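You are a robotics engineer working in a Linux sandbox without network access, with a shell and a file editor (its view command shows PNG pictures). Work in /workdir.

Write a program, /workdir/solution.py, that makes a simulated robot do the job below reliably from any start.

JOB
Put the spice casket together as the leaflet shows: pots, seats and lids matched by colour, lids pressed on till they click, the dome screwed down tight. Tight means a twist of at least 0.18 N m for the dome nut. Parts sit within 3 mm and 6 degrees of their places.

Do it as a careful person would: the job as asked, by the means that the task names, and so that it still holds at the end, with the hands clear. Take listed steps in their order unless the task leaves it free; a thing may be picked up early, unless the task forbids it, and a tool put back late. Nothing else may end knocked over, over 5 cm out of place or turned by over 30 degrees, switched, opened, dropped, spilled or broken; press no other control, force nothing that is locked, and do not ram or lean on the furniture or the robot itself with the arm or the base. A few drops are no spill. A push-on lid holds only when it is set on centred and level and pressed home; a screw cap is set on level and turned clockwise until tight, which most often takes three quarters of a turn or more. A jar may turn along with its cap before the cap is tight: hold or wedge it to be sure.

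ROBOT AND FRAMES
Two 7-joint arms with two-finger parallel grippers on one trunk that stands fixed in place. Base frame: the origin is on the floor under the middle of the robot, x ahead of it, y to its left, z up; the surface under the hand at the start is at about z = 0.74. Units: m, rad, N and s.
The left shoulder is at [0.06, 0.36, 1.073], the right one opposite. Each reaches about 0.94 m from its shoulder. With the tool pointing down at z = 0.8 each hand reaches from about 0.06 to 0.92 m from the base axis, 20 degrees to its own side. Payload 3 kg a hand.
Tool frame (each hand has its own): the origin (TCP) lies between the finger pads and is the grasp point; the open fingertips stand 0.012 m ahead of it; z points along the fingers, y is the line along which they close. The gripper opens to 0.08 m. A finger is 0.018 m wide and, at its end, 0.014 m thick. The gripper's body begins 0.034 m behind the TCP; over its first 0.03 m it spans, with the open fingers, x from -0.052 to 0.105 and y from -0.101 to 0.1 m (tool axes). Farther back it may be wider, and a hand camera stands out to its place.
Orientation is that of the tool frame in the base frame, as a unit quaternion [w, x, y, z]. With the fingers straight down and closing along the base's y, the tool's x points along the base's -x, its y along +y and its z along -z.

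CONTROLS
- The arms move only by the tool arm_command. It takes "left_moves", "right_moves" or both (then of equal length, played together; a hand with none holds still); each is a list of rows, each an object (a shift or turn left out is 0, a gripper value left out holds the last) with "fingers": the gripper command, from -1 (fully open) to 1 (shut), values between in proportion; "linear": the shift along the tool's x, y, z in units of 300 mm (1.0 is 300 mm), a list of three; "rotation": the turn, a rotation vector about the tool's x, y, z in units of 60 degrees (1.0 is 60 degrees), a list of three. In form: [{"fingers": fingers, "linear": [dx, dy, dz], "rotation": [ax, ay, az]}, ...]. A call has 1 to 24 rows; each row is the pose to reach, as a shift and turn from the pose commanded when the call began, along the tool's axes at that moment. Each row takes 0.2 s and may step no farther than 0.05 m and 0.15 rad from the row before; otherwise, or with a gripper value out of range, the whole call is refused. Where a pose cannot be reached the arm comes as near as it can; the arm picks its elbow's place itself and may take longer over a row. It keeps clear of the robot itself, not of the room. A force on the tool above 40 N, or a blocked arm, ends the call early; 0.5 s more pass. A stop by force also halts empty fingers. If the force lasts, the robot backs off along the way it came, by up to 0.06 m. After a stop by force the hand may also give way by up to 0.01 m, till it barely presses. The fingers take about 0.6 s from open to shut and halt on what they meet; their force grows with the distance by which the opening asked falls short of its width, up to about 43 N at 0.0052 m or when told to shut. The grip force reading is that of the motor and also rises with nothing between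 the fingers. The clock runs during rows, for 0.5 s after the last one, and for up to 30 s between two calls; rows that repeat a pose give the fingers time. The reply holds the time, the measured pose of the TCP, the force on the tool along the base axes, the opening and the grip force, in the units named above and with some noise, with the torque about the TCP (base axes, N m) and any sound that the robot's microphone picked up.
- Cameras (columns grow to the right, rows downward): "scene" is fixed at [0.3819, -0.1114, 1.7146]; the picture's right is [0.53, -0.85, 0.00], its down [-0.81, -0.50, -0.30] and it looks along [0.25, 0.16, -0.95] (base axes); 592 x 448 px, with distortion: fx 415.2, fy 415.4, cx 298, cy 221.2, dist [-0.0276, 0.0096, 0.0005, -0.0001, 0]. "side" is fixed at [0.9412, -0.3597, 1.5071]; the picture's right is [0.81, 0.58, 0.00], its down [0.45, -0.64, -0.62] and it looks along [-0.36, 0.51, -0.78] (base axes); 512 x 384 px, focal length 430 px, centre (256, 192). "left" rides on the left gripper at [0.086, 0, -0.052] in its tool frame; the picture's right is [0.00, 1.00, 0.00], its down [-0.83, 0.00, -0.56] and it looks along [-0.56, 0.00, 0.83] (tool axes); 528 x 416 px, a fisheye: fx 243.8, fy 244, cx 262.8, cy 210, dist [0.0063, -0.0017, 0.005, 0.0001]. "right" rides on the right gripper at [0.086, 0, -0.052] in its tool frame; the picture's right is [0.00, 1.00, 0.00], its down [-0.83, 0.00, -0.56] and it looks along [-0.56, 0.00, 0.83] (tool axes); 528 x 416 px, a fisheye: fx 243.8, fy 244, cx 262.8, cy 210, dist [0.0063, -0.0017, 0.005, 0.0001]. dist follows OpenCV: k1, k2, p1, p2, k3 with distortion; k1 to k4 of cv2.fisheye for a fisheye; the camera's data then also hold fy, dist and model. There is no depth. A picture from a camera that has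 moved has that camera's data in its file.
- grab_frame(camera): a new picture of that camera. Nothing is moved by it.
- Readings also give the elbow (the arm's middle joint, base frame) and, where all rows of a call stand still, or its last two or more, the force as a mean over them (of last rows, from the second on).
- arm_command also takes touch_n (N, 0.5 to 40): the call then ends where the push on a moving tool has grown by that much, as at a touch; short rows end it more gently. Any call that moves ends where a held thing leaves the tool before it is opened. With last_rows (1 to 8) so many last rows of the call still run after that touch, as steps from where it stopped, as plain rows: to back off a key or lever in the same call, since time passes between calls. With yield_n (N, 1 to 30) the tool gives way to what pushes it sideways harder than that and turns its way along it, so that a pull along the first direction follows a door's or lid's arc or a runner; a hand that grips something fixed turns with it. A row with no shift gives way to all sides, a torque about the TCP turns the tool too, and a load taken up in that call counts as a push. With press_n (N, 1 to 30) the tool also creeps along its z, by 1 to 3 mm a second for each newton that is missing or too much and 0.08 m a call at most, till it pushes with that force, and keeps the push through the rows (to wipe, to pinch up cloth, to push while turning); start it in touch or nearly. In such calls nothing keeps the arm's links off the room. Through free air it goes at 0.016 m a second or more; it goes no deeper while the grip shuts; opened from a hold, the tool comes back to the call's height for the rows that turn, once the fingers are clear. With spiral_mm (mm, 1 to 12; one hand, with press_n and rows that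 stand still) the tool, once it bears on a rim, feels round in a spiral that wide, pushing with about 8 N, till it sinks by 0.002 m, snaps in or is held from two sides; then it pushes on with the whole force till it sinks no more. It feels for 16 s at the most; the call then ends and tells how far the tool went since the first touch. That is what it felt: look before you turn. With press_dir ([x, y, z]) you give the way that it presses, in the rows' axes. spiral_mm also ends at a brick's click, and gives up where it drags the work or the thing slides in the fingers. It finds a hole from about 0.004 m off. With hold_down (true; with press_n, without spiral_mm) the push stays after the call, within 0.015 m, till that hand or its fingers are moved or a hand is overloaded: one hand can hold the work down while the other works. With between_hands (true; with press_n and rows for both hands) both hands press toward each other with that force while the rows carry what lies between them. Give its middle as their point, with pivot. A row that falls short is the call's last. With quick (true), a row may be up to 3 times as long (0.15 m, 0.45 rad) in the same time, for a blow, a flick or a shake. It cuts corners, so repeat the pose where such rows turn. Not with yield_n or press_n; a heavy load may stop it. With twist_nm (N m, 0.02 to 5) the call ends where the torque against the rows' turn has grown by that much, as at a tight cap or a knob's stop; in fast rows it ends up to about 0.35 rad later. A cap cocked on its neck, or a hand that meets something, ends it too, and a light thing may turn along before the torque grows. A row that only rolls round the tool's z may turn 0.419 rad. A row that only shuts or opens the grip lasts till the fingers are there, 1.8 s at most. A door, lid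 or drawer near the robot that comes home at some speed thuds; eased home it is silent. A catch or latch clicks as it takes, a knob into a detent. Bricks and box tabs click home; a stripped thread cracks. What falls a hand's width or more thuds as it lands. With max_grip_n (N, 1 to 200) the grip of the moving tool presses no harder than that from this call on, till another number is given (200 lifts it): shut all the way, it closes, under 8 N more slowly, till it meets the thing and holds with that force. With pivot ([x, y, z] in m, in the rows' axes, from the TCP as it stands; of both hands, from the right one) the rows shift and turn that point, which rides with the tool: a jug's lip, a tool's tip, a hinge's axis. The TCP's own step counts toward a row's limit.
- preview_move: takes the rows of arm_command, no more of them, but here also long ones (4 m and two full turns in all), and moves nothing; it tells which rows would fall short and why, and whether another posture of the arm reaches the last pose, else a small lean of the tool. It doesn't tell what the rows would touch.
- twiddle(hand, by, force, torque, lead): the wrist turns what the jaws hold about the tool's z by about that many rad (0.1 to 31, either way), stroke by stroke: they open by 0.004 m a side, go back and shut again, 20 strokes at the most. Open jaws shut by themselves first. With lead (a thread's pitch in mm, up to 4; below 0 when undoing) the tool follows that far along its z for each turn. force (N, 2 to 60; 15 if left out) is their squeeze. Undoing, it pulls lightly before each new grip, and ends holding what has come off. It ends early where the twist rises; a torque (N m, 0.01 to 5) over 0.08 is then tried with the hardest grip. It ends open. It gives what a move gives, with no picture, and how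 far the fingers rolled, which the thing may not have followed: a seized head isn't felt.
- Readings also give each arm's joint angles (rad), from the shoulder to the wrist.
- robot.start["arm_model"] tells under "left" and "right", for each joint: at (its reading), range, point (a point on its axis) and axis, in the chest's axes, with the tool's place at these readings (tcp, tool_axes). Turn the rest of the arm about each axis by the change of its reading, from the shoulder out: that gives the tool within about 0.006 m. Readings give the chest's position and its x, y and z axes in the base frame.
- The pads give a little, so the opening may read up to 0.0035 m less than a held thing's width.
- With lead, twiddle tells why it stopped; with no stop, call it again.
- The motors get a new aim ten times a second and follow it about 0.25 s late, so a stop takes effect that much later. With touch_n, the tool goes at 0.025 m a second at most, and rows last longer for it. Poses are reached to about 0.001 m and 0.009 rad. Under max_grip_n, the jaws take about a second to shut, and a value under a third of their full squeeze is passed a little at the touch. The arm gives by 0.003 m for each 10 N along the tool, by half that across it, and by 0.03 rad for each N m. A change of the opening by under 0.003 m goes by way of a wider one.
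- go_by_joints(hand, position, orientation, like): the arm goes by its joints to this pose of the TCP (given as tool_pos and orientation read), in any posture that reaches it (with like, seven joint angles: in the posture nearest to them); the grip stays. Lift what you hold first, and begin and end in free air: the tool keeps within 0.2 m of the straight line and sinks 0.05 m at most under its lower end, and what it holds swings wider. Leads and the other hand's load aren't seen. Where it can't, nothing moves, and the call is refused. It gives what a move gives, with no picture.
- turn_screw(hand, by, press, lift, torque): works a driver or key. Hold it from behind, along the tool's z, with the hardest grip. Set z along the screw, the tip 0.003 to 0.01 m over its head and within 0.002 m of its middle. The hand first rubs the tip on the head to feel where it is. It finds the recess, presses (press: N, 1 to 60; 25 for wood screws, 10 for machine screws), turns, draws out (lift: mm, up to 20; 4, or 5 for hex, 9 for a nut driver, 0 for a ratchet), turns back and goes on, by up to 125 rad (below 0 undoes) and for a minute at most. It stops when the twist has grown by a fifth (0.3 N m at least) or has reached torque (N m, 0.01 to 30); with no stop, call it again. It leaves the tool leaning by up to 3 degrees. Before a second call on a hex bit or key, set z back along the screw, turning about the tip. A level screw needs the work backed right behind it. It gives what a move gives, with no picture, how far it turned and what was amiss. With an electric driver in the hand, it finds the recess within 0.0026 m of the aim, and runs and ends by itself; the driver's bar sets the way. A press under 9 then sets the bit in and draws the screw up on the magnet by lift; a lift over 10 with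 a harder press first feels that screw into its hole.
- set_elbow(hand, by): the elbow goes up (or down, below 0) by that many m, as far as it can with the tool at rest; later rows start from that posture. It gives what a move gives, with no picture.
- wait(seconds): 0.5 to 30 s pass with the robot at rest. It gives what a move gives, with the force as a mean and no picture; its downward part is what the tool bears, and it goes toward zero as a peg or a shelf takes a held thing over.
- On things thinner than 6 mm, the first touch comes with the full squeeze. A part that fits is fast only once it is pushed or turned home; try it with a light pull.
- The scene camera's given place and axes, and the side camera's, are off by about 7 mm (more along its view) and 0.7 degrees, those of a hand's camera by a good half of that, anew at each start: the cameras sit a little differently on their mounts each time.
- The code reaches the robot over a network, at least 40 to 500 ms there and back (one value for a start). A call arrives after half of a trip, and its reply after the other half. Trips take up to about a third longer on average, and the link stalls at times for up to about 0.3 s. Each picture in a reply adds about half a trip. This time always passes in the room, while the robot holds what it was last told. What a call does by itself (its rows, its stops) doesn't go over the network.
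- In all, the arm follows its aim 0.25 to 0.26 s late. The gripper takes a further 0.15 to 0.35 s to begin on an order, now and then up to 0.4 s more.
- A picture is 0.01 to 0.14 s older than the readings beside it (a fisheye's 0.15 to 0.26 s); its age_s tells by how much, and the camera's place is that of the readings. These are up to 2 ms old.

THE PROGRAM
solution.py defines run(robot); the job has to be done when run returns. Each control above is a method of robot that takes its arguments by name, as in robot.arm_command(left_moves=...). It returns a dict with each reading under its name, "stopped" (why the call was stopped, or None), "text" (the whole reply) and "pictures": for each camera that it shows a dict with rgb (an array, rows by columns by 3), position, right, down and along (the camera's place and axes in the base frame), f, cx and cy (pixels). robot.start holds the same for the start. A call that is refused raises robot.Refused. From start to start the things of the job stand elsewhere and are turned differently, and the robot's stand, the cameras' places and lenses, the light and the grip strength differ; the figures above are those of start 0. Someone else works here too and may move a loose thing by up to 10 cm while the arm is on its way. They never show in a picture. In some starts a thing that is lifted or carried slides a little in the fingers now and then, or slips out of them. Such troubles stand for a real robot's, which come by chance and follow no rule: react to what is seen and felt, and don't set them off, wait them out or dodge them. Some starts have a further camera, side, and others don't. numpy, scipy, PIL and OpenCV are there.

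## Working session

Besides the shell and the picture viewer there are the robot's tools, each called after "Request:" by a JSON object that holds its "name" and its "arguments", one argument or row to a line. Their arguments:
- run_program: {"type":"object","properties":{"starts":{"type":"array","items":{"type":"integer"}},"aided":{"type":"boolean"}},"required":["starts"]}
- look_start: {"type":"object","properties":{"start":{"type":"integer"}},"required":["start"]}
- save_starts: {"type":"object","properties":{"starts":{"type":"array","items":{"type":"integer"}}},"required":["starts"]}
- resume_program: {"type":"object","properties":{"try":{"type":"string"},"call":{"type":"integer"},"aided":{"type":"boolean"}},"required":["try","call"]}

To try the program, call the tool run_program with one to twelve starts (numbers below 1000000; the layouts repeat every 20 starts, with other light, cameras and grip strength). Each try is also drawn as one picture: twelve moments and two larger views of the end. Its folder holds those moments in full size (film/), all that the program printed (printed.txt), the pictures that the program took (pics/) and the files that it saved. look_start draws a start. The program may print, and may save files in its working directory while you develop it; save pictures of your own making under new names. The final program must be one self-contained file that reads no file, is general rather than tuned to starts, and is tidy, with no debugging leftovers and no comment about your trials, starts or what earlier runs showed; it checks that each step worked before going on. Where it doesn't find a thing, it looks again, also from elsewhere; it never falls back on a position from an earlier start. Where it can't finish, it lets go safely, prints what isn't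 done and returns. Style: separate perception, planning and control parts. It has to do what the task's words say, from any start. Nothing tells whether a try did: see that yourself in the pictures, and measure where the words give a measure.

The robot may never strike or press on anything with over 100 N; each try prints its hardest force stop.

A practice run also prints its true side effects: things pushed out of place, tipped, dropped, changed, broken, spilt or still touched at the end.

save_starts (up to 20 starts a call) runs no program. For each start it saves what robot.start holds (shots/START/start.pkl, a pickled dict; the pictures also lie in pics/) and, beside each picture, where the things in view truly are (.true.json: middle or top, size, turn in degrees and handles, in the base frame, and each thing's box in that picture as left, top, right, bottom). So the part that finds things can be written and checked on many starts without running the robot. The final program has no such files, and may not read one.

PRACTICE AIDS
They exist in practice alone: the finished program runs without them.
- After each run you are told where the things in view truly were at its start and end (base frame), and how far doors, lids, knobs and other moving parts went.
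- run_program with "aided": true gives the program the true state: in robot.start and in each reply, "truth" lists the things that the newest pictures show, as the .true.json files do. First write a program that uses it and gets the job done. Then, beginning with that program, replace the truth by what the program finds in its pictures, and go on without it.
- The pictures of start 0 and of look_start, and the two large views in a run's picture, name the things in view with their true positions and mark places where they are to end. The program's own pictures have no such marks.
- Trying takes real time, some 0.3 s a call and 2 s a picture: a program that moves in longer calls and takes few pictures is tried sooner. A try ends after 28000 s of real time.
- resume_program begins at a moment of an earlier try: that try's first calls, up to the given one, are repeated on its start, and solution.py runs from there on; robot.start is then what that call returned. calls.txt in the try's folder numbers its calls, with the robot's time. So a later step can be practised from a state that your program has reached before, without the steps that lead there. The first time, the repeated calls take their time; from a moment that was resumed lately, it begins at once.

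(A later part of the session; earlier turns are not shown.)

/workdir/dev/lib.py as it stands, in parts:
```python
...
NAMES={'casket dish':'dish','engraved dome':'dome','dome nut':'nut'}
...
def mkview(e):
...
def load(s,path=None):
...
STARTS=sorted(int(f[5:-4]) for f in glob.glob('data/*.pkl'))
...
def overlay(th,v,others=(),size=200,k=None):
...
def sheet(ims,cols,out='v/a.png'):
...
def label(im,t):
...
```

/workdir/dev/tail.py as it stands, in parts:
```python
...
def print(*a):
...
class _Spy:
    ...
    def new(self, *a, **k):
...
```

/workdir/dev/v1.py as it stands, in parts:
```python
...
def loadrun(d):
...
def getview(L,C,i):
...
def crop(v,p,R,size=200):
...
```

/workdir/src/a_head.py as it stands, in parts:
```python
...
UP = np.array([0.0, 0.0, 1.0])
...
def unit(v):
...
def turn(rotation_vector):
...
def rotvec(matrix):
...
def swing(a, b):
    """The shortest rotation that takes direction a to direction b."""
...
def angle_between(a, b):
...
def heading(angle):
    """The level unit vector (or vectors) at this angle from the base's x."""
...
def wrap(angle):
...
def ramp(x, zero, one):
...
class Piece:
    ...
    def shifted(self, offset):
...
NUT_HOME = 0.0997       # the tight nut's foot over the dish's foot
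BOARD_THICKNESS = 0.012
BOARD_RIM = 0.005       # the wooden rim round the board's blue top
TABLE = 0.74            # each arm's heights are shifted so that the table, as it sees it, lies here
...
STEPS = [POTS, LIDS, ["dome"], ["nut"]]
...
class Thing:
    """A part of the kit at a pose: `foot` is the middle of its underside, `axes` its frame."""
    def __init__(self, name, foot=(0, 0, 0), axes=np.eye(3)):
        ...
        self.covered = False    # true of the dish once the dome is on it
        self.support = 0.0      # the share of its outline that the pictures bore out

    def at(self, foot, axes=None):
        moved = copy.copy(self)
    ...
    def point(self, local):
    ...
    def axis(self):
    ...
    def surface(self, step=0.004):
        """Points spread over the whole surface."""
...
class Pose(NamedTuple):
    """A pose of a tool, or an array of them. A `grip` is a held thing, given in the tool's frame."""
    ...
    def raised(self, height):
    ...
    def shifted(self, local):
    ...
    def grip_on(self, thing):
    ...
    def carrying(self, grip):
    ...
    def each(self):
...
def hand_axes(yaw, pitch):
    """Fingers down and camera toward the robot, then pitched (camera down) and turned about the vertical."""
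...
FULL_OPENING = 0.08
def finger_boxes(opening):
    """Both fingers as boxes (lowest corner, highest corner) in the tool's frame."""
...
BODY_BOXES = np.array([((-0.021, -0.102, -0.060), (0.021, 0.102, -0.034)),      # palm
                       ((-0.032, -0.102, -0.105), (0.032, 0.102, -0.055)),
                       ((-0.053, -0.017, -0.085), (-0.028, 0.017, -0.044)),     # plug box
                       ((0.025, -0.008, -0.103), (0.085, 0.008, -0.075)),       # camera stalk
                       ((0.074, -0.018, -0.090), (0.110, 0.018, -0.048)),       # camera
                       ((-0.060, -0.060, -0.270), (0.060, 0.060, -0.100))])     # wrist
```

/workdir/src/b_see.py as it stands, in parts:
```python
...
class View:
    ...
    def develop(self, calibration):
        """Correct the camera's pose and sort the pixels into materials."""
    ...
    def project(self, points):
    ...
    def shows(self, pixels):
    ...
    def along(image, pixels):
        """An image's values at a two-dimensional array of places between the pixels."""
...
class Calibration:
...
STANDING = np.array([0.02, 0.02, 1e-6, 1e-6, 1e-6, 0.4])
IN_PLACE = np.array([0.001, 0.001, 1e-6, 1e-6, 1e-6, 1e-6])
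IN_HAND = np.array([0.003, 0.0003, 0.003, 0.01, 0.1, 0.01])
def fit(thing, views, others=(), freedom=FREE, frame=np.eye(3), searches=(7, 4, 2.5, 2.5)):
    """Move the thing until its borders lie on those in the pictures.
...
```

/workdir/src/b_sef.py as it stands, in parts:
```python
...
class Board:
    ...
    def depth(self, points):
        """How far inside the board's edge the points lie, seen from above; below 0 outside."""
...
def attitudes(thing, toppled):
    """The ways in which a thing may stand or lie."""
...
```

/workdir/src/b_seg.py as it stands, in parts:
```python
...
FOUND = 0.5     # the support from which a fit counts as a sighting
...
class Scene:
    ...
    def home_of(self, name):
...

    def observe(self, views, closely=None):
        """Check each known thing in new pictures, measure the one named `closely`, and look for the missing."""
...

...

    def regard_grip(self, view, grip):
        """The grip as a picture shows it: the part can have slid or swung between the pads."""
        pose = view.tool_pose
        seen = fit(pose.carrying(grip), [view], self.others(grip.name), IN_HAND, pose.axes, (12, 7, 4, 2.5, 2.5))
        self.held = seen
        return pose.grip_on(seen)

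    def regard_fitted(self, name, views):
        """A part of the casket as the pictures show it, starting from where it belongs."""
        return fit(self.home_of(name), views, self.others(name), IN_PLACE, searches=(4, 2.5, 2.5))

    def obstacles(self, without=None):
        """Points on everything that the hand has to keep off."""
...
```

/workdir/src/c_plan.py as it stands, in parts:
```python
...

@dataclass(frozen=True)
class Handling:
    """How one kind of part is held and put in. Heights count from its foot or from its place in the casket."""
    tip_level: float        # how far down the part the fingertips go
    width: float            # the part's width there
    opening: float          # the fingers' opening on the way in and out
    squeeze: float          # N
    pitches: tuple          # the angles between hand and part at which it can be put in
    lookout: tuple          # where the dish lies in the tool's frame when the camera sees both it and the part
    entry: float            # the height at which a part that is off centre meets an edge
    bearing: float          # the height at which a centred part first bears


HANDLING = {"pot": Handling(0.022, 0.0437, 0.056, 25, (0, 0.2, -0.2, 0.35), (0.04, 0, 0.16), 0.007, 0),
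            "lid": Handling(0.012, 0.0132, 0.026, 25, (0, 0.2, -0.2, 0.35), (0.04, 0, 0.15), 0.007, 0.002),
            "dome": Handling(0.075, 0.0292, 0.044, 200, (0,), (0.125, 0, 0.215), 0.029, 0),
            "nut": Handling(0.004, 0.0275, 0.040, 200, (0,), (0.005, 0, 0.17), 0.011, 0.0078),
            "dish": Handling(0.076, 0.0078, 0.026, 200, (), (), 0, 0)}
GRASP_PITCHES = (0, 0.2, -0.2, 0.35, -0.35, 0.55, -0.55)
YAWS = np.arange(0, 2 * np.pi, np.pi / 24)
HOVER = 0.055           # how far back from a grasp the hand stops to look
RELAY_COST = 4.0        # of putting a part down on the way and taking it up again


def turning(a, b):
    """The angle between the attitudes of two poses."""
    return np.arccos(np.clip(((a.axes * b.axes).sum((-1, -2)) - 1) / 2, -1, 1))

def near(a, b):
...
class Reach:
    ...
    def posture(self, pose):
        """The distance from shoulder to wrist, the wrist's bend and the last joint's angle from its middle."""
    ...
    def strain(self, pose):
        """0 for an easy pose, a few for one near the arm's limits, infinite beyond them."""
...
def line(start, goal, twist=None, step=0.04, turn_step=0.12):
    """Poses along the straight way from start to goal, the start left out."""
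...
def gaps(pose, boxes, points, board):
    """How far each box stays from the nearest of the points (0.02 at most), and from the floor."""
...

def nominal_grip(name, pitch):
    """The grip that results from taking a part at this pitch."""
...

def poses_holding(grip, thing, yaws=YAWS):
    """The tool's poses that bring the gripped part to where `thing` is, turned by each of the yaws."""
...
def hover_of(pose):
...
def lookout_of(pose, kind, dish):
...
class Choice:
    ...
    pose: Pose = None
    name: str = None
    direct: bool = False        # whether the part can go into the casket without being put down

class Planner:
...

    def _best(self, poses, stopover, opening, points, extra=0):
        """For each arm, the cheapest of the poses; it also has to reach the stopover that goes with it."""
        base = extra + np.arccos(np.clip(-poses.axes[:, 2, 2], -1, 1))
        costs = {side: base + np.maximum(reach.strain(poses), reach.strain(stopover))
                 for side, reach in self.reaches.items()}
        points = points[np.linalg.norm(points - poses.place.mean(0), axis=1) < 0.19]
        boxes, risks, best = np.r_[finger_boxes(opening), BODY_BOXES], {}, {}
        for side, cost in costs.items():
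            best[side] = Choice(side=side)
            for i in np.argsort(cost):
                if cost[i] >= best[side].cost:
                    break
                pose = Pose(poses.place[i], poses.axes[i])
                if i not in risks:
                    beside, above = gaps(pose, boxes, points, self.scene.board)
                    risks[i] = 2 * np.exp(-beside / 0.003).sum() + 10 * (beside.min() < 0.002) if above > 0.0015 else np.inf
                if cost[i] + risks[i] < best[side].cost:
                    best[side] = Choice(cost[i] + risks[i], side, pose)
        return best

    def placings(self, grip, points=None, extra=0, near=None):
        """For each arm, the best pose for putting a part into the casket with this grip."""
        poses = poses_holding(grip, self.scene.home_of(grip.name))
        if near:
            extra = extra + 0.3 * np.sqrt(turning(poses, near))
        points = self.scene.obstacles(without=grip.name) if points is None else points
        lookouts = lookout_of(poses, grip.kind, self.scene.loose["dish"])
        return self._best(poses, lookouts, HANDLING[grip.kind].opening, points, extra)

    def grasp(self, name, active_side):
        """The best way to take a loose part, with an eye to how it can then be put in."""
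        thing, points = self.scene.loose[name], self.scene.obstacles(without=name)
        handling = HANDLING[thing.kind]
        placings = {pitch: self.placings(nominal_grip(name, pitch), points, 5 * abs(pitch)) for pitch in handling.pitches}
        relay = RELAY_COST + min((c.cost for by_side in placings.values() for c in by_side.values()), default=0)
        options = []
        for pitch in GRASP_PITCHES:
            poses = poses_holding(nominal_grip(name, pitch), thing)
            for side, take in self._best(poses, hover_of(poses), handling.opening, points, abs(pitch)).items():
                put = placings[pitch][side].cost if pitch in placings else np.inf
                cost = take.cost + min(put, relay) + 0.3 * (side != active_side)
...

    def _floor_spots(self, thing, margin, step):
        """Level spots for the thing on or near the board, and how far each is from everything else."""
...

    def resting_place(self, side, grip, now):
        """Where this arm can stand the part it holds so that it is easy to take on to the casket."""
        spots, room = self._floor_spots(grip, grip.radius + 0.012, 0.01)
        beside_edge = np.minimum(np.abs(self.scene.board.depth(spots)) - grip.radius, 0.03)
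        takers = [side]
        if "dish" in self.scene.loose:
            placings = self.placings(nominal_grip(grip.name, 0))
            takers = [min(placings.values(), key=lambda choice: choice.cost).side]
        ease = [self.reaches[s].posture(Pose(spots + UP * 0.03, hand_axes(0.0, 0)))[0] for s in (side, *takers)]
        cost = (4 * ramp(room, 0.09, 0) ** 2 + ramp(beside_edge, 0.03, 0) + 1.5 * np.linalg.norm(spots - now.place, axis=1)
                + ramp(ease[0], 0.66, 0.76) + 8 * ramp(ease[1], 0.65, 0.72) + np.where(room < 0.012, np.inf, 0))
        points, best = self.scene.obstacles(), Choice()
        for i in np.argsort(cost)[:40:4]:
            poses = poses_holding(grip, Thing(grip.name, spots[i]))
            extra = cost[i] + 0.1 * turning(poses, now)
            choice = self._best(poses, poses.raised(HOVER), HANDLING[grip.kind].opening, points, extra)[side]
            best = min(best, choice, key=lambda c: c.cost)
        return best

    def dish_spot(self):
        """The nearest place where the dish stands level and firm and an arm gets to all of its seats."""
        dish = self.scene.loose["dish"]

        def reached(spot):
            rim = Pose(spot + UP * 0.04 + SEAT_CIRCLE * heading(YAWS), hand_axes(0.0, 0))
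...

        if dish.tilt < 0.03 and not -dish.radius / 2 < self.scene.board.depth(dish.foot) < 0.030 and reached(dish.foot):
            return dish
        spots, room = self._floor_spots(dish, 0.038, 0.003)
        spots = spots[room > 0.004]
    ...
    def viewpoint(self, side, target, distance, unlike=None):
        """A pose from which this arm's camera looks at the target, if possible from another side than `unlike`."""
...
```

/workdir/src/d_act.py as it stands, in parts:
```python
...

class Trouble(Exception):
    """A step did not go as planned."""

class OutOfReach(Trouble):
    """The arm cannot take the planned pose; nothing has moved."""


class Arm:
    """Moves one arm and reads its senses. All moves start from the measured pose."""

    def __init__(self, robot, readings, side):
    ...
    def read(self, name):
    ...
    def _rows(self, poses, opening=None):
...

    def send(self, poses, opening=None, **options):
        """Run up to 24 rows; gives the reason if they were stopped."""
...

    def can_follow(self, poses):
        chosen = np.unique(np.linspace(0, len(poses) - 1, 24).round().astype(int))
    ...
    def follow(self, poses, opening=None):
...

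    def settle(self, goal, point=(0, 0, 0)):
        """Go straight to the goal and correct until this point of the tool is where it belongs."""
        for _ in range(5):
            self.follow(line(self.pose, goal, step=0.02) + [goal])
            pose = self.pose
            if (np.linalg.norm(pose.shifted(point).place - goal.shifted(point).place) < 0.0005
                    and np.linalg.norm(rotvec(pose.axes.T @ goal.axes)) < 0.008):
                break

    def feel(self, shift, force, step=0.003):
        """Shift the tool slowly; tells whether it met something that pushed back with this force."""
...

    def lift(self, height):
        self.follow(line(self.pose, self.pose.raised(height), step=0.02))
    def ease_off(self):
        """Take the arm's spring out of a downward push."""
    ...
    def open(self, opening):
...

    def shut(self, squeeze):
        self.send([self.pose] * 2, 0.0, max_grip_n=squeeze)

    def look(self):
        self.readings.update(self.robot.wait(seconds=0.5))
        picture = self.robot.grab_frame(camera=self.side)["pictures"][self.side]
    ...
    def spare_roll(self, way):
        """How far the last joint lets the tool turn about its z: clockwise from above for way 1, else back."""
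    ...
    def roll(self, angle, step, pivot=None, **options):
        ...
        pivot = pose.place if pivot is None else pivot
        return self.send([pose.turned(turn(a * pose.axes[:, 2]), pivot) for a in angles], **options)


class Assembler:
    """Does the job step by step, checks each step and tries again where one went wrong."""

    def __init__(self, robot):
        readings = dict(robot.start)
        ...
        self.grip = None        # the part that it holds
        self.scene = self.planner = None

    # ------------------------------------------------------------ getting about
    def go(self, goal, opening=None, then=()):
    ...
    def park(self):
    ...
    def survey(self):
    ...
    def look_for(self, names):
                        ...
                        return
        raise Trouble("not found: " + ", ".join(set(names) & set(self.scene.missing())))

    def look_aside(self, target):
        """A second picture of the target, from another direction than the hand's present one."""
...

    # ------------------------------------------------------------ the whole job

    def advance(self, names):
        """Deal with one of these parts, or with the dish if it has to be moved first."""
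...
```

```bash
cd /workdir && cp -r src /tmp/src_bak_012 && python - <<'E'
import re
p='src/c_plan.py'; s=open(p).read()
a=s.index('@dataclass(frozen=True)\nclass Handling'); b=s.index('def turning(')
s=s[:a]+'''@dataclass(frozen=True)
class Handling:
    """How one kind of part is held and put in. Heights count from its foot or from its place in the casket."""
    tip_level: float        # how far down a standing part the fingertips go
    width: float            # the part's width there
    waist: float = None     # where a toppled part is held, across its whole width
    rights_from: float = 0  # the tilt from which it drops back onto its foot
    pitches: tuple = ()     # the angles between hand and part at which it can be put in
    lookout: tuple = ()     # where the dish lies in the tool's frame when the camera sees both it and the part
    entry: float = 0        # the height at which a part that is off centre meets an edge
    bearing: float = 0      # the height at which a centred part first bears


HANDLING = {"pot": Handling(0.022, 0.0437, 0.022, 0.6, (-0.12, -0.25, 0.25, 0.35), (0.04, 0, 0.16), 0.007, 0),
            "lid": Handling(0.012, 0.0132, 0.007, 1.0, (0, -0.2, 0.2, 0.35), (0.04, 0, 0.15), 0.007, 0.002),
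            "nut": Handling(0.004, 0.0275, 0.012, 0.4, (0,), (0.005, 0, 0.17), 0.011, 0.0078),
            "dome": Handling(0.075, 0.0292, None, 0.3, (0,), (0.125, 0, 0.215), 0.029, 0),
            "dish": Handling(0.076, 0.0078, None, 0.1)}
GRASP_PITCHES = (0, 0.12, -0.12, 0.2, -0.2, 0.25, -0.25, 0.35, -0.35, 0.55, -0.55)
MOST_PITCH = (-0.9, 0.5)    # of a hand near the floor: camera up, camera down
YAWS = np.arange(0, 2 * np.pi, np.pi / 24)
LEEWAY = 0.013              # how much wider than a part the fingers open
HOVER = 0.055               # how far back from a grasp the hand stops to look
RELAY_COST = 4.0            # of putting a part down on the way and taking it up again


'''+s[b:]
a=s.index('def nominal_grip'); b=s.index('def poses_holding')
s=s[:a]+'''def top_grip(name, pitch):
    """The grip that results from taking a standing part at this pitch."""
    thing = Thing(name)
    handling = HANDLING[thing.kind]
    thing.span = handling.width
    height = handling.tip_level + 0.012 * np.cos(pitch) + 0.009 * abs(np.sin(pitch))
    return Pose(UP * height, hand_axes(0.0, pitch)).grip_on(thing)


def waist_grip(name, pitch):
    """The grip across a part's whole width, with the hand at any angle to its axis."""
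    thing = Thing(name)
    thing.span = 2 * thing.radius
    return Pose(UP * HANDLING[thing.kind].waist, hand_axes(0.0, pitch)).shifted([0, 0, -0.005]).grip_on(thing)


def pitch_of(grip):
    return np.arctan2(grip.axis[0], -grip.axis[2])


def righting_cost(grip, pitch):
    """The cost of letting the part go with the hand at this pitch, which may leave it tilted or toppled."""
    tilt = np.abs(wrap(pitch_of(grip) - pitch))
    return 3 * tilt + RELAY_COST * (tilt > HANDLING[grip.kind].rights_from)


def moved_with(pose, old, new):
    """The pose, carried along by the least motion that takes a thing from old to new."""
    turned = pose.turned(swing(old.axis, new.axis), old.middle)
    return Pose(turned.place + new.middle - old.middle, turned.axes)


'''+s[b:]
s=s.replace('''    name: str = None
    direct''','''    grip: Thing = None
    direct''')
a=s.index('    def _best(self'); b=s.index('    def _floor_spots')
s=s[:a]+'''    def _best(self, poses, stopover, opening, points, extra=0):
        """For each arm, the cheapest of the poses; it also has to reach the stopover that goes with it."""
        lean = np.arccos(np.clip(-poses.axes[:, 2, 2], -1, 1))
        base = extra + np.where(lean < 1, lean, np.inf)
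        boxes, risks, best = np.r_[finger_boxes(opening), BODY_BOXES], {}, {}
        for side, reach in self.reaches.items():
            cost = base + np.maximum(reach.strain(poses), reach.strain(stopover))
            best[side] = Choice(side=side)
            for i in np.argsort(cost):
                if cost[i] >= best[side].cost:
                    break
                pose = Pose(poses.place[i], poses.axes[i])
                if i not in risks:
                    risks[i] = risk(*gaps(pose, boxes, points, self.scene.board))
                if cost[i] + risks[i] < best[side].cost:
                    best[side] = Choice(cost[i] + risks[i], side, pose)
        return best

    def placings(self, grip, points=None, extra=0, near=None):
        """For each arm, the best pose for putting a part into the casket with this grip."""
        home = self.scene.home_of(grip.name)
        poses = poses_holding(grip, home)
        if near:
            extra = extra + 0.3 * np.sqrt(turning(poses, near))
        points = around(home, self.scene.obstacles(without=grip.name) if points is None else points)
        lookouts = lookout_of(poses, grip.kind, self.scene.loose["dish"])
        return self._best(poses, lookouts, grip.span + LEEWAY, points, extra)

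    def grasp(self, name, active_side):
        """The best way to take a loose part, with an eye to how it can then be put in."""
        thing, points = self.scene.loose[name], self.scene.obstacles(without=name)
        handling = HANDLING[thing.kind]
        placings = {pitch: self.placings(top_grip(name, pitch), points, abs(pitch)) for pitch in handling.pitches}
        relay = RELAY_COST + min((c.cost for by_side in placings.values() for c in by_side.values()), default=0)
        grips = [(top_grip(name, pitch), placings.get(pitch)) for pitch in GRASP_PITCHES]
        if handling.waist and thing.tilt > 0.5:
            grips += [(waist_grip(name, pitch), None) for pitch in np.arange(-3.1, 3.2, 0.1)]
        points, best = around(thing, points), Choice()
        for grip, placing in grips:
            poses = poses_holding(grip, thing)
            detour = relay + righting_cost(grip, np.clip(pitch_of(grip), *MOST_PITCH))
            for side, take in self._best(poses, hover_of(poses), grip.span + LEEWAY, points).items():
                put = placing[side].cost if placing else np.inf
                cost = take.cost + min(put, detour) + 0.3 * (side != active_side)
                if cost < best.cost and take.cost < TOUCHING:
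                    best = Choice(cost, side, take.pose, grip, put <= detour)
        return best

'''+s[b:]
a=s.index('    def resting_place'); b=s.index('    def dish_spot')
s=s[:a]+'''    def resting_place(self, side, grip, now):
        """Where this arm can let go of the part it holds, upright if possible and easy to take on to the casket."""
        spots, room = self._floor_spots(grip, grip.radius + 0.012, 0.01)
        beside_edge = np.minimum(np.abs(self.scene.board.depth(spots)) - grip.radius, 0.03)
        taker = side
        if "dish" in self.scene.loose:
            usual = top_grip(grip.name, HANDLING[grip.kind].pitches[0])
            taker = min(self.placings(usual).values(), key=lambda choice: choice.cost).side
        own, takers = (self.reaches[s].posture(Pose(spots + UP * 0.03, hand_axes(0.0, 0)))[0] for s in (side, taker))
        cost = (4 * ramp(room, 0.09, 0) ** 2 + ramp(beside_edge, 0.03, 0) + 1.5 * np.linalg.norm(spots - now.place, axis=1)
                + ramp(own, 0.66, 0.76) + 8 * ramp(takers, 0.65, 0.72) + np.where(room < 0.012, np.inf, 0))
        pitches = np.clip(pitch_of(grip), *MOST_PITCH) * np.linspace(1, 0.5, 6)
        axes = np.concatenate([hand_axes(YAWS, pitch) for pitch in pitches])
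        extra = np.repeat(righting_cost(grip, pitches), len(YAWS))
        underside = axes @ grip.middle * [1, 1, 0] + UP * (axes[:, 2] @ grip.surface(0.005).T).min(1)[:, None]
        points, best = self.scene.obstacles(), Choice()
        for i in np.argsort(cost)[:80:8]:
            poses = Pose(spots[i] - underside, axes)
            choice = self._best(poses, poses.raised(HOVER), grip.span + LEEWAY, around(grip.at(spots[i]), points),
                                extra + cost[i] + 0.1 * turning(poses, now))[side]
            best = min(best, choice, key=lambda c: c.cost)
        return best

'''+s[b:]
s=s.replace('''        if dish.tilt < 0.03 and not -dish.radius / 2 < self.scene.board.depth(dish.foot) < 0.030 and reached(dish.foot):
            return dish
''','''        firm = dish.tilt < 0.03 and not -dish.radius / 2 < self.scene.board.depth(dish.foot) < 0.030
        if firm and reached(dish.foot) or "dome" in self.scene.fitted:
            return dish
''')
s=s.replace('''def top_grip(name''','''def risk(beside, above):
    return 2 * np.exp(-beside / 0.003).sum() + TOUCHING * (beside.min() < 0.002) if above > 0.0015 else np.inf


def around(thing, points):
    """Those of the points that a hand at this thing can come near."""
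    return points[np.linalg.norm(points - thing.middle, axis=1) < 0.25]


def top_grip(name''')
s=s.replace('''RELAY_COST = 4.0            # of putting a part down on the way and taking it up again
''','''RELAY_COST = 4.0            # of putting a part down on the way and taking it up again
TOUCHING = 20.0             # the cost of a pose in which the hand may brush something
''')
open(p,'w').write(s)

p='src/a_head.py'; s=open(p).read()
s=s.replace('''        self.support = 0.0      # the share of its outline that the pictures bore out
''','''        self.support = 0.0      # the share of its outline that the pictures bore out
        self.span = 0.0         # its width between the fingers, while it is held
''')
open(p,'w').write(s)

p='src/b_seg.py'; s=open(p).read()
a=s.index('    def regard_grip'); b=s.index('    def regard_fitted')
s=s[:a]+'''    def regard_grip(self, view, grip):
        """The grip as a picture shows it. The part can have slid or swung; changes of a millimetre are noise."""
        pose, others = view.tool_pose, self.others(grip.name)
        held = pose.carrying(grip)
        seen = fit(held, [view], others, IN_HAND, pose.axes, (12, 7, 4, 2.5, 2.5))
        change = np.linalg.norm(seen.point([[0, 0, 0], UP * seen.height]) - held.point([[0, 0, 0], UP * held.height]), axis=1)
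        share = ramp(change.max(), 0.0015, 0.0035) * (seen.support > 0.6 * FOUND)
        self.held = seen.at(held.foot + share * (seen.foot - held.foot), turn(share * rotvec(seen.axes @ held.axes.T)) @ held.axes)
        return pose.grip_on(self.held)

'''+s[b:]
s=s.replace('''    def observe(self''','''    def due(self):
        """The parts that are left of the first step that is not done."""
        return next(filter(None, ([name for name in step if name not in self.fitted] for step in STEPS)), [])

    def observe(self''')
open(p,'w').write(s)
E
python - <<'E'
p='/workdir/src/d_act.py'; s=open(p).read()
s=s.replace('''class OutOfReach(Trouble):
    """The arm cannot take the planned pose; nothing has moved."""
''','''class OutOfReach(Trouble):
    """The arm cannot take the planned pose; nothing has moved."""


class Stuck(Trouble):
    """No next step was found."""
''')
a=s.index('    def send(self'); b=s.index('    def can_follow')
s=s[:a]+'''    def _note(self, reply):
        self.readings.update(reply)
        self.heard += reply["text"].partition("heard")[2]
        return reply["stopped"]

    def send(self, poses, opening=None, **options):
        """Run up to 24 rows; gives the reason if they were stopped."""
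        return self._note(self.robot.arm_command(**self._rows(poses, opening), **options))

'''+s[b:]
a=s.index('    def settle(self'); b=s.index('    def feel(self')
s=s[:a]+'''    def settle(self, goal, point=(0, 0, 0)):
        """Go straight to the goal and correct until this point of the tool is where it belongs."""
        for _ in range(3):
            self.follow(line(self.pose, goal, step=0.02) + [goal])
            miss = self.pose.shifted(point).place - goal.shifted(point).place
            if np.hypot(*miss[:2]) < 0.0007 and abs(miss[2]) < 0.0015 and turning(self.pose, goal) < 0.012:
                break

'''+s[b:]
s=s.replace('''    def lift(self, height):''','''    def seek(self, force):
        """Press down and feel round in a small spiral until the held part sinks in."""
        pose = self.pose
        self.send([pose] * 2, press_n=force, press_dir=(-UP @ pose.axes).tolist(), spiral_mm=4)

    def lift(self, height):''')
s=s.replace('''    def shut(self, squeeze):
        self.send([self.pose] * 2, 0.0, max_grip_n=squeeze)
''','''    def shut(self):
        self.send([self.pose] * 2, 0.0, max_grip_n=200)
''')
s=s.replace('''        self.readings.update(self.robot.wait(seconds=0.5))''','''        self._note(self.robot.wait(seconds=0.5))''')
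s=s.replace('''        return self.send([pose.turned(turn(a * pose.axes[:, 2]), pivot) for a in angles], **options)
''','''        return self.send([pose.turned(turn(a * pose.axes[:, 2]), pivot) for a in angles], **options)

    def twiddle(self, angle, lead):
        """Turn a nut along its thread, stroke by stroke; gives the angle turned and the reason for a stop."""
        reply = self.robot.twiddle(hand=self.side, by=angle, force=20, torque=0.08, lead=np.sign(angle) * lead)
        return reply["fingers rolled"], self._note(reply)
''')
s=s.replace('''        raise Trouble("not found: "''','''        raise Stuck("not found: "''')
a=s.index('    def look_aside'); b=s.index('    # ------------------------------------------------------------ the whole job')
s=s[:a]+'''    def look_at(self, target, distance, unlike=None):
        """A list of one picture of the target, or of none if the arm gets to no viewpoint."""
        choice = self.planner.viewpoint(self.arm.side, target, distance, unlike)
        return list(self.views_from([choice.pose] if choice.pose else []))

    def look_while_holding(self, closely=None):
        """Check the grip and the table in one picture."""
        view = self.arm.look()
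        self.check_hold()
        self.grip = self.scene.regard_grip(view, self.grip)
        self.scene.observe([view], closely)
        return view

    # ------------------------------------------------------------ taking and putting down

    def holds(self, grip):
        return abs(self.arm.read("width") - grip.span) < 0.003

    def check_hold(self):
        if not self.holds(self.grip):
            raise Trouble(f"the {self.grip.name} has slipped from the fingers")

    def take(self, choice):
        """Look at the part from close by and take it; tells whether it was still where it was expected."""
        name, scene, hover = choice.grip.name, self.scene, hover_of(choice.pose)
        expected = scene.loose[name]
        self.use(choice.side)
        arm = self.arm
        views = self.look_at(expected.middle, 0.17, unlike=hover) if expected.tilt > 0.03 else []
        self.go(hover, choice.grip.span + LEEWAY, then=[choice.pose])
        scene.observe(views + [arm.look()], closely=name)
        thing = scene.loose.get(name)
        if not thing or np.linalg.norm(thing.middle - expected.middle) > 0.006 or angle_between(thing.axis, expected.axis) > 0.2:
            return False

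        goal = moved_with(choice.pose, expected, thing)
        arm.settle(goal.shifted([0, 0, -0.028]))
        if arm.feel(goal.place - arm.pose.place, 5, step=0.005):
            raise Trouble(f"the hand met something beside the {name}")
        arm.shut()
        if not self.holds(choice.grip):
            raise Trouble(f"the fingers did not close on the {name}")
        grip = arm.pose.grip_on(scene.loose.pop(name))
        self.grip = choice.grip.at(grip.foot * [1, 0, 1], swing(grip.axis, unit(grip.axis * [1, 0, 1])) @ grip.axes)
        scene.held = arm.pose.carrying(self.grip)
        return True

    def let_go(self):
        """Open the fingers and rise from the part; gives the part as it was left."""
        self.arm.ease_off()
        thing = self.arm.pose.carrying(self.grip)
        self.grip = self.scene.held = None
        self.arm.open(thing.span + LEEWAY)
        self.arm.lift(0.03)
        return thing

    def put_down(self, goal):
        """Lower the held part onto the board or the table, let go and see how it has come to rest."""
        arm, planned = self.arm, goal.carrying(self.grip)
        self.go(goal.raised(0.025), then=[goal])
        self.look_while_holding()
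        goal = moved_with(goal, goal.carrying(self.grip), planned)
        arm.settle(goal.raised(0.012))
        touched = arm.feel(-UP * 0.026, 4)
        self.check_hold()
        if not touched:
            arm.lift(0.02)
            raise Trouble(f"the {planned.name} did not come to stand")
        left = self.let_go()
        if left.tilt < 0.2:
            self.scene.loose[left.name] = left
        arm.lift(HOVER - 0.03)
        self.scene.observe([arm.look()], closely=left.name)

    def set_aside(self):
        if self.grip.kind == "dish":
            goal = poses_holding(self.grip, self.dish_spot, [0.0]).each()[0]
        else:
            goal = self.planner.resting_place(self.arm.side, self.grip, self.arm.pose).pose
        if not goal:
            raise Stuck(f"there is no room for the {self.grip.name}")
        self.put_down(goal)

    # ------------------------------------------------------------ putting a part in

    def line_up(self):
        """Bring the held part over the casket and look at both; gives the pose that puts it in, and its place."""
        name, scene, arm, view = self.grip.name, self.scene, self.arm, None
        for _ in range(8):
            if "dish" not in scene.loose or self.planner.dish_spot() is not scene.loose["dish"]:
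                raise Trouble("the dish is no longer where it was")
            choice = self.planner.placings(self.grip, near=arm.pose)[arm.side]
            if choice.cost > TOUCHING or view and scene.held.support < 0.6 * FOUND:
                raise Trouble(f"the {name} cannot be put in with this grip")
            lookout = lookout_of(choice.pose, self.grip.kind, scene.loose["dish"])
            if view and near(lookout, arm.pose):
                home = scene.home_of(name)
                pot = f"{self.grip.colour} pot"
                shift = scene.regard_fitted(pot, [view]).foot - scene.home_of(pot).foot if home.kind == "lid" else 0
                return Pose(choice.pose.place + shift, choice.pose.axes), home.at(home.foot + shift)
            try:
                self.go(lookout, then=[choice.pose.raised(0.1), choice.pose])
                view = self.look_while_holding(closely="dish")
            except OutOfReach:
                continue
        raise Trouble(f"no way was found to put the {name} in")

    def height_over(self, home):
        self.check_hold()
        return (self.arm.pose.carrying(self.grip).foot - home.foot)[2]

    def lower_in(self, goal, home):
        """Lower the held part until it bears; tells whether it went in rather than onto an edge."""
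        arm, handling = self.arm, HANDLING[self.grip.kind]
        drop = handling.entry - handling.bearing
        self.go(goal.raised(handling.entry + 0.02))
        arm.settle(goal.raised(handling.entry + 0.004), self.grip.foot)
        arm.feel(-UP * (drop + 0.012), 4)
        if self.height_over(home) - handling.bearing > min(drop / 2, 0.004) - 0.001:
            arm.seek(8)
            arm.ease_off()
        return -0.004 < self.height_over(home) - handling.bearing < min(drop / 2, 0.004)

    def press_home(self):
        """Press the lid until it clicks."""
        for force in (12, 16, 20):
            if "snap" not in self.arm.heard:
                self.arm.feel(-UP * 0.014, force, step=0.0015)
        return "snap" in self.arm.heard

    def regrip_nut(self, axis):
        """Open the fingers, wind the wrist back and stand the hand squarely over the nut again."""
        arm, level = self.arm, self.arm.pose.place[2]
        arm.open(self.grip.span + LEEWAY)
        if arm.spare_roll(1) < 1.5:
            arm.roll(-2, 0.38)
        arm.settle(Pose(np.r_[axis[:2], level], swing(arm.pose.axes[:, 2], -UP) @ arm.pose.axes))
        arm.shut()
        self.grip = self.grip.at(self.grip.foot * [0, 0, 1], np.diag([1.0, -1.0, -1.0]))

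    def screw_tight(self, home):
        """Start the nut, run it down the thread, and tighten it while pressing the casket to the table."""
        arm = self.arm
        arm.roll(np.clip(arm.spare_roll(1), 0.1, 2.4), 0.12, arm.pose.carrying(self.grip).foot, twist_nm=0.14, press_n=4)
        self.check_hold()
        arm.ease_off()
        self.regrip_nut(arm.pose.carrying(self.grip).foot)
        turned = 0
        while turned < 1.5 * THREAD_ANGLE:
            angle, stopped = arm.twiddle(31, THREAD_PITCH * 1000)
            turned += max(angle, 3)
            if stopped:
                break
        for twist in (0.30, 0.28, 0.26, 0.24):
            self.regrip_nut(arm.pose.place)
            self.check_hold()
            if "twist" in (arm.roll(0.9, 0.04, twist_nm=twist, press_n=10) or ""):
                return self.height_over(home) < 0.004
            arm.ease_off()
        return False

    def confirm(self, name, goal):
        """See that the part just let go sits in its place."""
        scene, kind = self.scene, Thing(name).kind
        scene.fitted.append(name)
        self.go(lookout_of(goal, "pot", scene.loose["dish"]).raised(0.04 * (kind in ("dome", "nut"))))
        views = [self.arm.look()]
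        if not scene.in_place(name, views):
            home = scene.home_of(name)
            if not scene.in_place(name, self.look_at(home.middle, 0.2, unlike=self.arm.pose) or views):
                scene.fitted.remove(name)
                raise Trouble(f"the {name} is not in its place")
        scene.observe(views, closely="dish")
        print(f"{name}: in place")

    def put_in(self):
        """Put the held part into its place in the casket."""
        name, kind, arm = self.grip.name, self.grip.kind, self.arm
        for _ in range(4):
            goal, home = self.line_up()
            arm.heard = ""
            done = self.lower_in(goal, home)
            if kind == "lid":
                done = "snap" in arm.heard or done and self.press_home()
            if done and kind == "nut":
                done = self.screw_tight(home)
            if done:
                self.let_go()
                return self.confirm(name, goal)
            arm.lift(HANDLING[kind].entry + 0.02)
        raise Trouble(f"the {name} does not go in")

'''+s[b:]
a=s.index('    def advance(self')
s=s[:a]+'''    def advance(self):
        """Deal with one of the parts that are due, or with the dish if it has to be moved first."""
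        names = self.scene.due()
        self.look_for(["dish", *names])
        self.dish_spot = self.planner.dish_spot()
        if self.dish_spot is not self.scene.loose["dish"]:
            names = ["dish"]
        side = self.arm.side if self.arm else None
        choice = min((self.planner.grasp(name, side) for name in names), key=lambda choice: choice.cost)
        if not choice.pose:
            raise Stuck("out of reach: " + ", ".join(names))
        if self.take(choice):
            self.put_in() if choice.direct else self.set_aside()

    def recover(self):
        """Get the hand empty and clear after a step that went wrong."""
        if self.grip and self.holds(self.grip):
            self.set_aside()
        elif self.arm:
            self.grip = self.scene.held = None
            if self.arm.pose.place[2] < TABLE + 0.16:
                self.arm.open(min(self.arm.read("width") + LEEWAY, FULL_OPENING))
                self.arm.lift(0.05)
            self.scene.observe([self.arm.look()])

    def assemble(self):
        """Go on until all parts are in, or until too many tries in a row have brought no progress."""
        troubled, progress, patience = False, 0, PATIENCE
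        while self.scene.due() and patience > 0:
            try:
                if troubled:
                    self.recover()
                    troubled = False
                self.advance()
            except OutOfReach:
                troubled = bool(self.grip)
                patience += 0.5
            except Stuck as trouble:
                print(f"stuck: {trouble}")
                patience -= PATIENCE / 2.5
                for arm in self.arms.values():
                    arm.reach.refused.clear()
            except (Trouble, self.refusal) as trouble:
                print(f"trouble: {trouble}")
                troubled = True
            patience -= 1
            if len(self.scene.fitted) > progress:
                progress, patience = len(self.scene.fitted), PATIENCE

    def run(self):
        self.survey()
        self.assemble()
        self.park()


def run(robot):
    Assembler(robot).run()
'''
s=s.replace('''        self.scene = self.planner = None
''','''        self.dish_spot = None   # where the dish is to stand
        self.scene = self.planner = None
        self.refusal = robot.Refused
''')
s=s.replace('''class Trouble(Exception):''','''PATIENCE = 14       # tries in a row that may bring no progress


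class Trouble(Exception):''')
open(p,'w').write(s)

p='/workdir/src/a_head.py'; s=open(p).read()
s=s.replace('''BOARD_THICKNESS =''','''THREAD_PITCH = 0.00125
THREAD_ANGLE = 38.0     # from the top of the thread to the tight nut
BOARD_THICKNESS =''')
open(p,'w').write(s)

p='/workdir/src/b_seg.py'; s=open(p).read()
s=s.replace('''    def obstacles(self''','''    def in_place(self, name, views):
        seen = self.regard_fitted(name, views)
        return seen.support > 0.6 * FOUND and np.linalg.norm(seen.foot - self.home_of(name).foot) < 0.0028

    def obstacles(self''')
open(p,'w').write(s)
E
cd /workdir && grep -n "FITTED" runs/012_start53/log.txt | head -5 | cut -c1-200; cat mk.sh
```

```text
72: 134.6 FITTED white pot [591.8 127.  776. ] tilt 0.0 sup 0.80 | err [-0.2  0.  -0. ] true tilt 0 (#97) off home [-0.  -0.1 -0. ]
227: 332.5 FITTED blue pot [592.3 183.3 776. ] tilt 0.0 sup 0.27 | err [0.3 0.3 0. ] true tilt 0 (#247) off home [ 0.5 -0.6 -0. ]
458: 812.8 FITTED green pot [647.8 183.3 776. ] tilt 0.0 sup 0.41 | err [-0.2  0.3  0. ] true tilt 0 (#587) off home [-0.3 -0.1 -0. ]
489: 851.7 FITTED red pot [647.4 126.9 776. ] tilt 0.0 sup 0.71 | err [-0.6 -0.1 -0. ] true tilt 0 (#616) off home [-0.7  0.2 -0. ]
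#!/bin/bash
cd /workdir
if [ "$1" = final ]; then cat src/*.py > solution.py; else cat src/*.py dev/tail.py > solution.py; fi
python -m py_compile solution.py && wc -l solution.py; rm -rf __pycache__
```

```bash
cd /workdir && cat > dev/v3.py <<'E'
exec(open('dev/v1.py').read().split("if __name__")[0])
ims=[]
def T(e): 
    o={}
    for t in e['truth']:
        if t['name'] in NAMES:
            th=Thing(NAMES[t['name']]); th.foot=np.array([*t['centre'][:2],t['foot_top_z'][0]])
            if th.kind=='dish': th.axes=turn(UP*np.radians(t['yaw']+45))
            o[th.name]=th
    return o
for d,n,name in (('012_start53',247,'blue pot'),('012_start53',587,'green pot'),('012_start51',245,'red pot'),('012_start51',216,'white pot')):
    L,C=loadrun(d); i=[k for k,e in enumerate(L) if e['n']==n][0]; v=getview(L,C,i); t=T(L[i])
    f=fit(t[name],[v],list(t.values()),IN_PLACE,searches=(4,2.5,2.5))
    ims.append(label(overlay(f,v,list(t.values()),300),f'{f.support:.2f}'))
    ims.append(crop(v,t['dish'].foot,0.11,300))
sheet(ims,4)
E
python dev/v3.py
```

```text
Traceback (most recent call last):
  File "/workdir/dev/v3.py", line 12, in <module>
    L,C=loadrun(d); i=[k for k,e in enumerate(L) if e['n']==n][0]; v=getview(L,C,i); t=T(L[i])
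                      ~~~~~~~~~~~~~~~~~~~~~~~~~~~~~~~~~~~~~~~~^^^
IndexError: list index out of range
```

View /workdir/v/a.png

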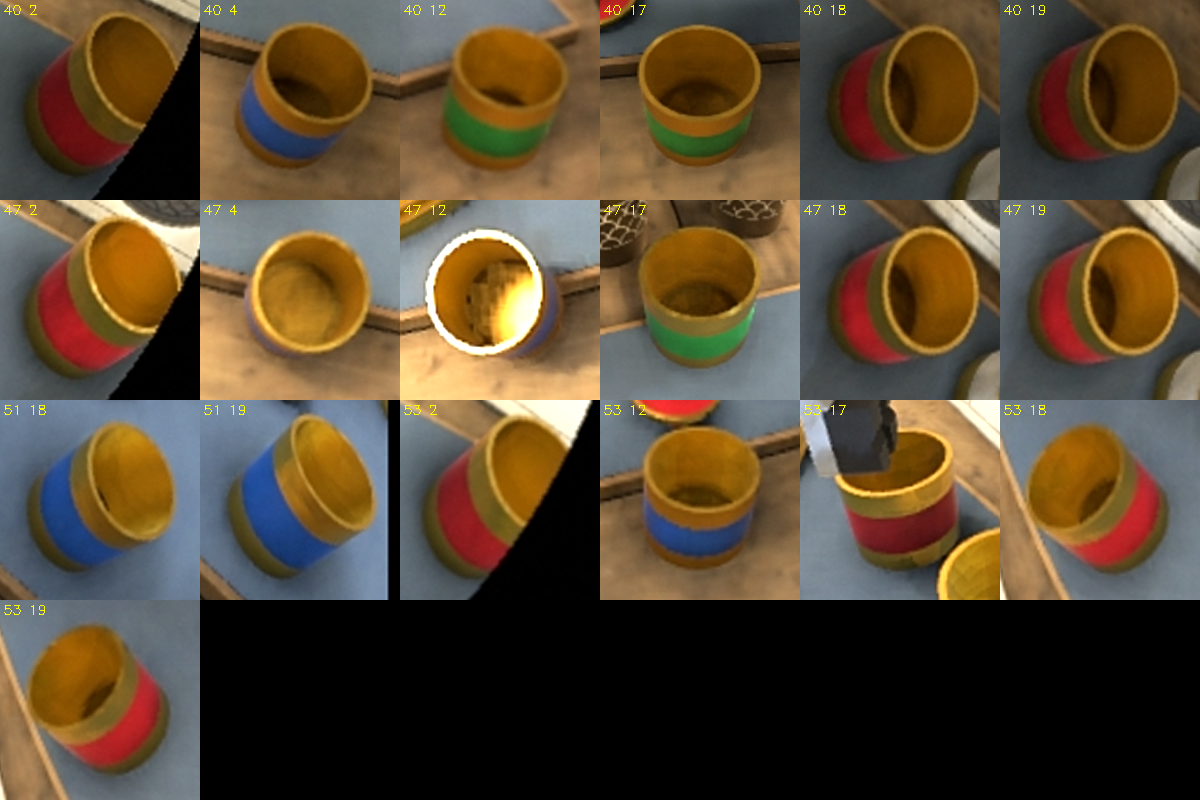

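```bash
cd /workdir && sed -i "s/i=\[k for k,e in enumerate(L) if e\['n'\]==n\]\[0\]/i=int(np.argmin([abs(e['n']-n) for e in L]))/" dev/v3.py && python dev/v3.py
```

```text
(no output)
```

View /workdir/v/a.png

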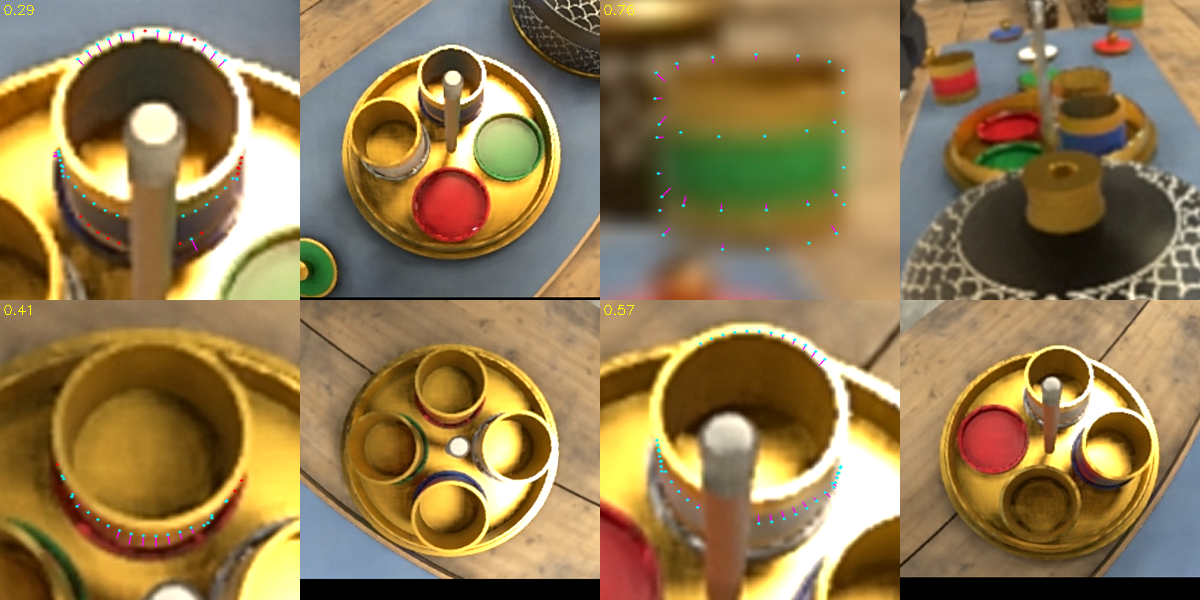

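```bash
cd /workdir && cat >> dev/lib.py <<'E'
def loadrun(d):
    return pickle.load(open(f'runs/{d}/log.pkl','rb')), pickle.load(open(f'runs/{d}/cal.pkl','rb'))
def getview(L,C,i):
    v=mkview(L[i]); v.develop(Calibration(**C[L[i]['cam']])); return v
def crop(v,p,R,size=200):
    c=v.project(np.array(p)); r=R/np.linalg.norm(p-v.place)*244; k=size/2/r
    M=np.array([[-k,0,size/2+k*c[0]],[0,-k,size/2+k*c[1]]]); im=cv2.warpAffine(np.ascontiguousarray(v.rgb[...,::-1]),M,(size,size),flags=cv2.INTER_CUBIC)
    return np.clip(im*1.4,0,255).astype(np.uint8)
def things_of(e):
    o={}
    for t in e['truth']:
        if t['name'] in NAMES:
            th=Thing(NAMES[t['name']]); th.foot=np.array([*t['centre'][:2],t['foot_top_z'][0]]); th.true_tilt=t['tilt']; th.true_mid=np.array(t['centre']); th.true_yaw=t['yaw']
            if th.kind=='dish': th.axes=turn(UP*np.radians(t['yaw']+45))
            o[th.name]=th
    return o
E
cat > dev/m1.py <<'E'
exec(open('dev/lib.py').read())
def rim(pot,view):
    top = (view.place-pot.middle)@pot.axis>0
    ring=heading(np.linspace(0,2*np.pi,48,endpoint=False))
    radii=np.arange(0.0135,0.0216,0.001)
    pts=pot.point(radii[:,None,None]*ring+UP*pot.height*top)
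    px=view.project(pts); level=np.log(view.along(view.rgb,px)[...,1]+10)
    ok=view.shows(px).all(0)
    step=level[6:8].max(0)-level[2:4].mean(0)
    return np.median(step[ok]) if ok.sum()>24 else np.nan, np.median(np.abs(step[ok])) if ok.sum()>24 else np.nan
R=[]
for s in STARTS:
    L,V=load(s)
    for e,v in zip(L,V):
        T=things_of(e)
        for n,t in T.items():
            if t.kind=='pot' and t.true_tilt<2 and np.linalg.norm(v.place-t.middle)<0.25 and v.shows(v.project(t.middle)):
                f=fit(t,[v],list(T.values()),STANDING,searches=(2.5,))
                if f.support>0.5: R.append((s,np.linalg.norm(v.place-t.middle),np.degrees(angle_between(unit(v.place-t.point(UP*.038)),UP)),*rim(f,v)))
R=np.array(R); R=R[~np.isnan(R[:,3])]
for lo,hi in((0,20),(20,35),(35,50),(50,65),(65,90)):
    m=(R[:,2]>lo)&(R[:,2]<=hi); print(lo,hi,m.sum(),np.percentile(R[m,3],[0,2,10,50]),np.percentile(R[m,4],[0,2,10,50]))
L,C=loadrun('012_start40')
for i in (36,38,40):
    v=getview(L,C,i); T=things_of(L[i]); o=[t for n,t in T.items() if n!='blue pot']
    best=max((fit(Thing('blue pot',T['blue pot'].true_mid-a[:,2]*.019,a),[v],o) for a in attitudes(Thing('blue pot'),True)),key=lambda f:f.support)
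    print(best.support,best.axis,np.degrees(angle_between(unit(v.place-best.middle),best.axis)),rim(best,v))
E
python dev/m1.py
```

```text
0 20 20 [0.2  0.24 0.31 0.55] [0.2  0.24 0.31 0.55]
20 35 25 [0.27 0.3  0.36 0.47] [0.27 0.3  0.36 0.47]
35 50 76 [-0.    0.07  0.32  0.78] [0.06 0.08 0.32 0.78]
50 65 95 [0.11 0.17 0.38 0.67] [0.11 0.17 0.38 0.67]
65 90 13 [0.15 0.21 0.38 0.67] [0.15 0.21 0.38 0.67]
0.8468468468468469 [ 0.99 -0.17 -0.01] 53.18653165685447 (np.float32(0.009780407), np.float32(0.042262077))
0.8888888888888888 [ 0.99 -0.17 -0.01] 61.730460836355135 (np.float32(0.024541855), np.float32(0.036940813))
0.8879310344827587 [ 0.99 -0.17 -0.  ] 60.94446264319424 (np.float32(0.00995183), np.float32(0.03335762))
```

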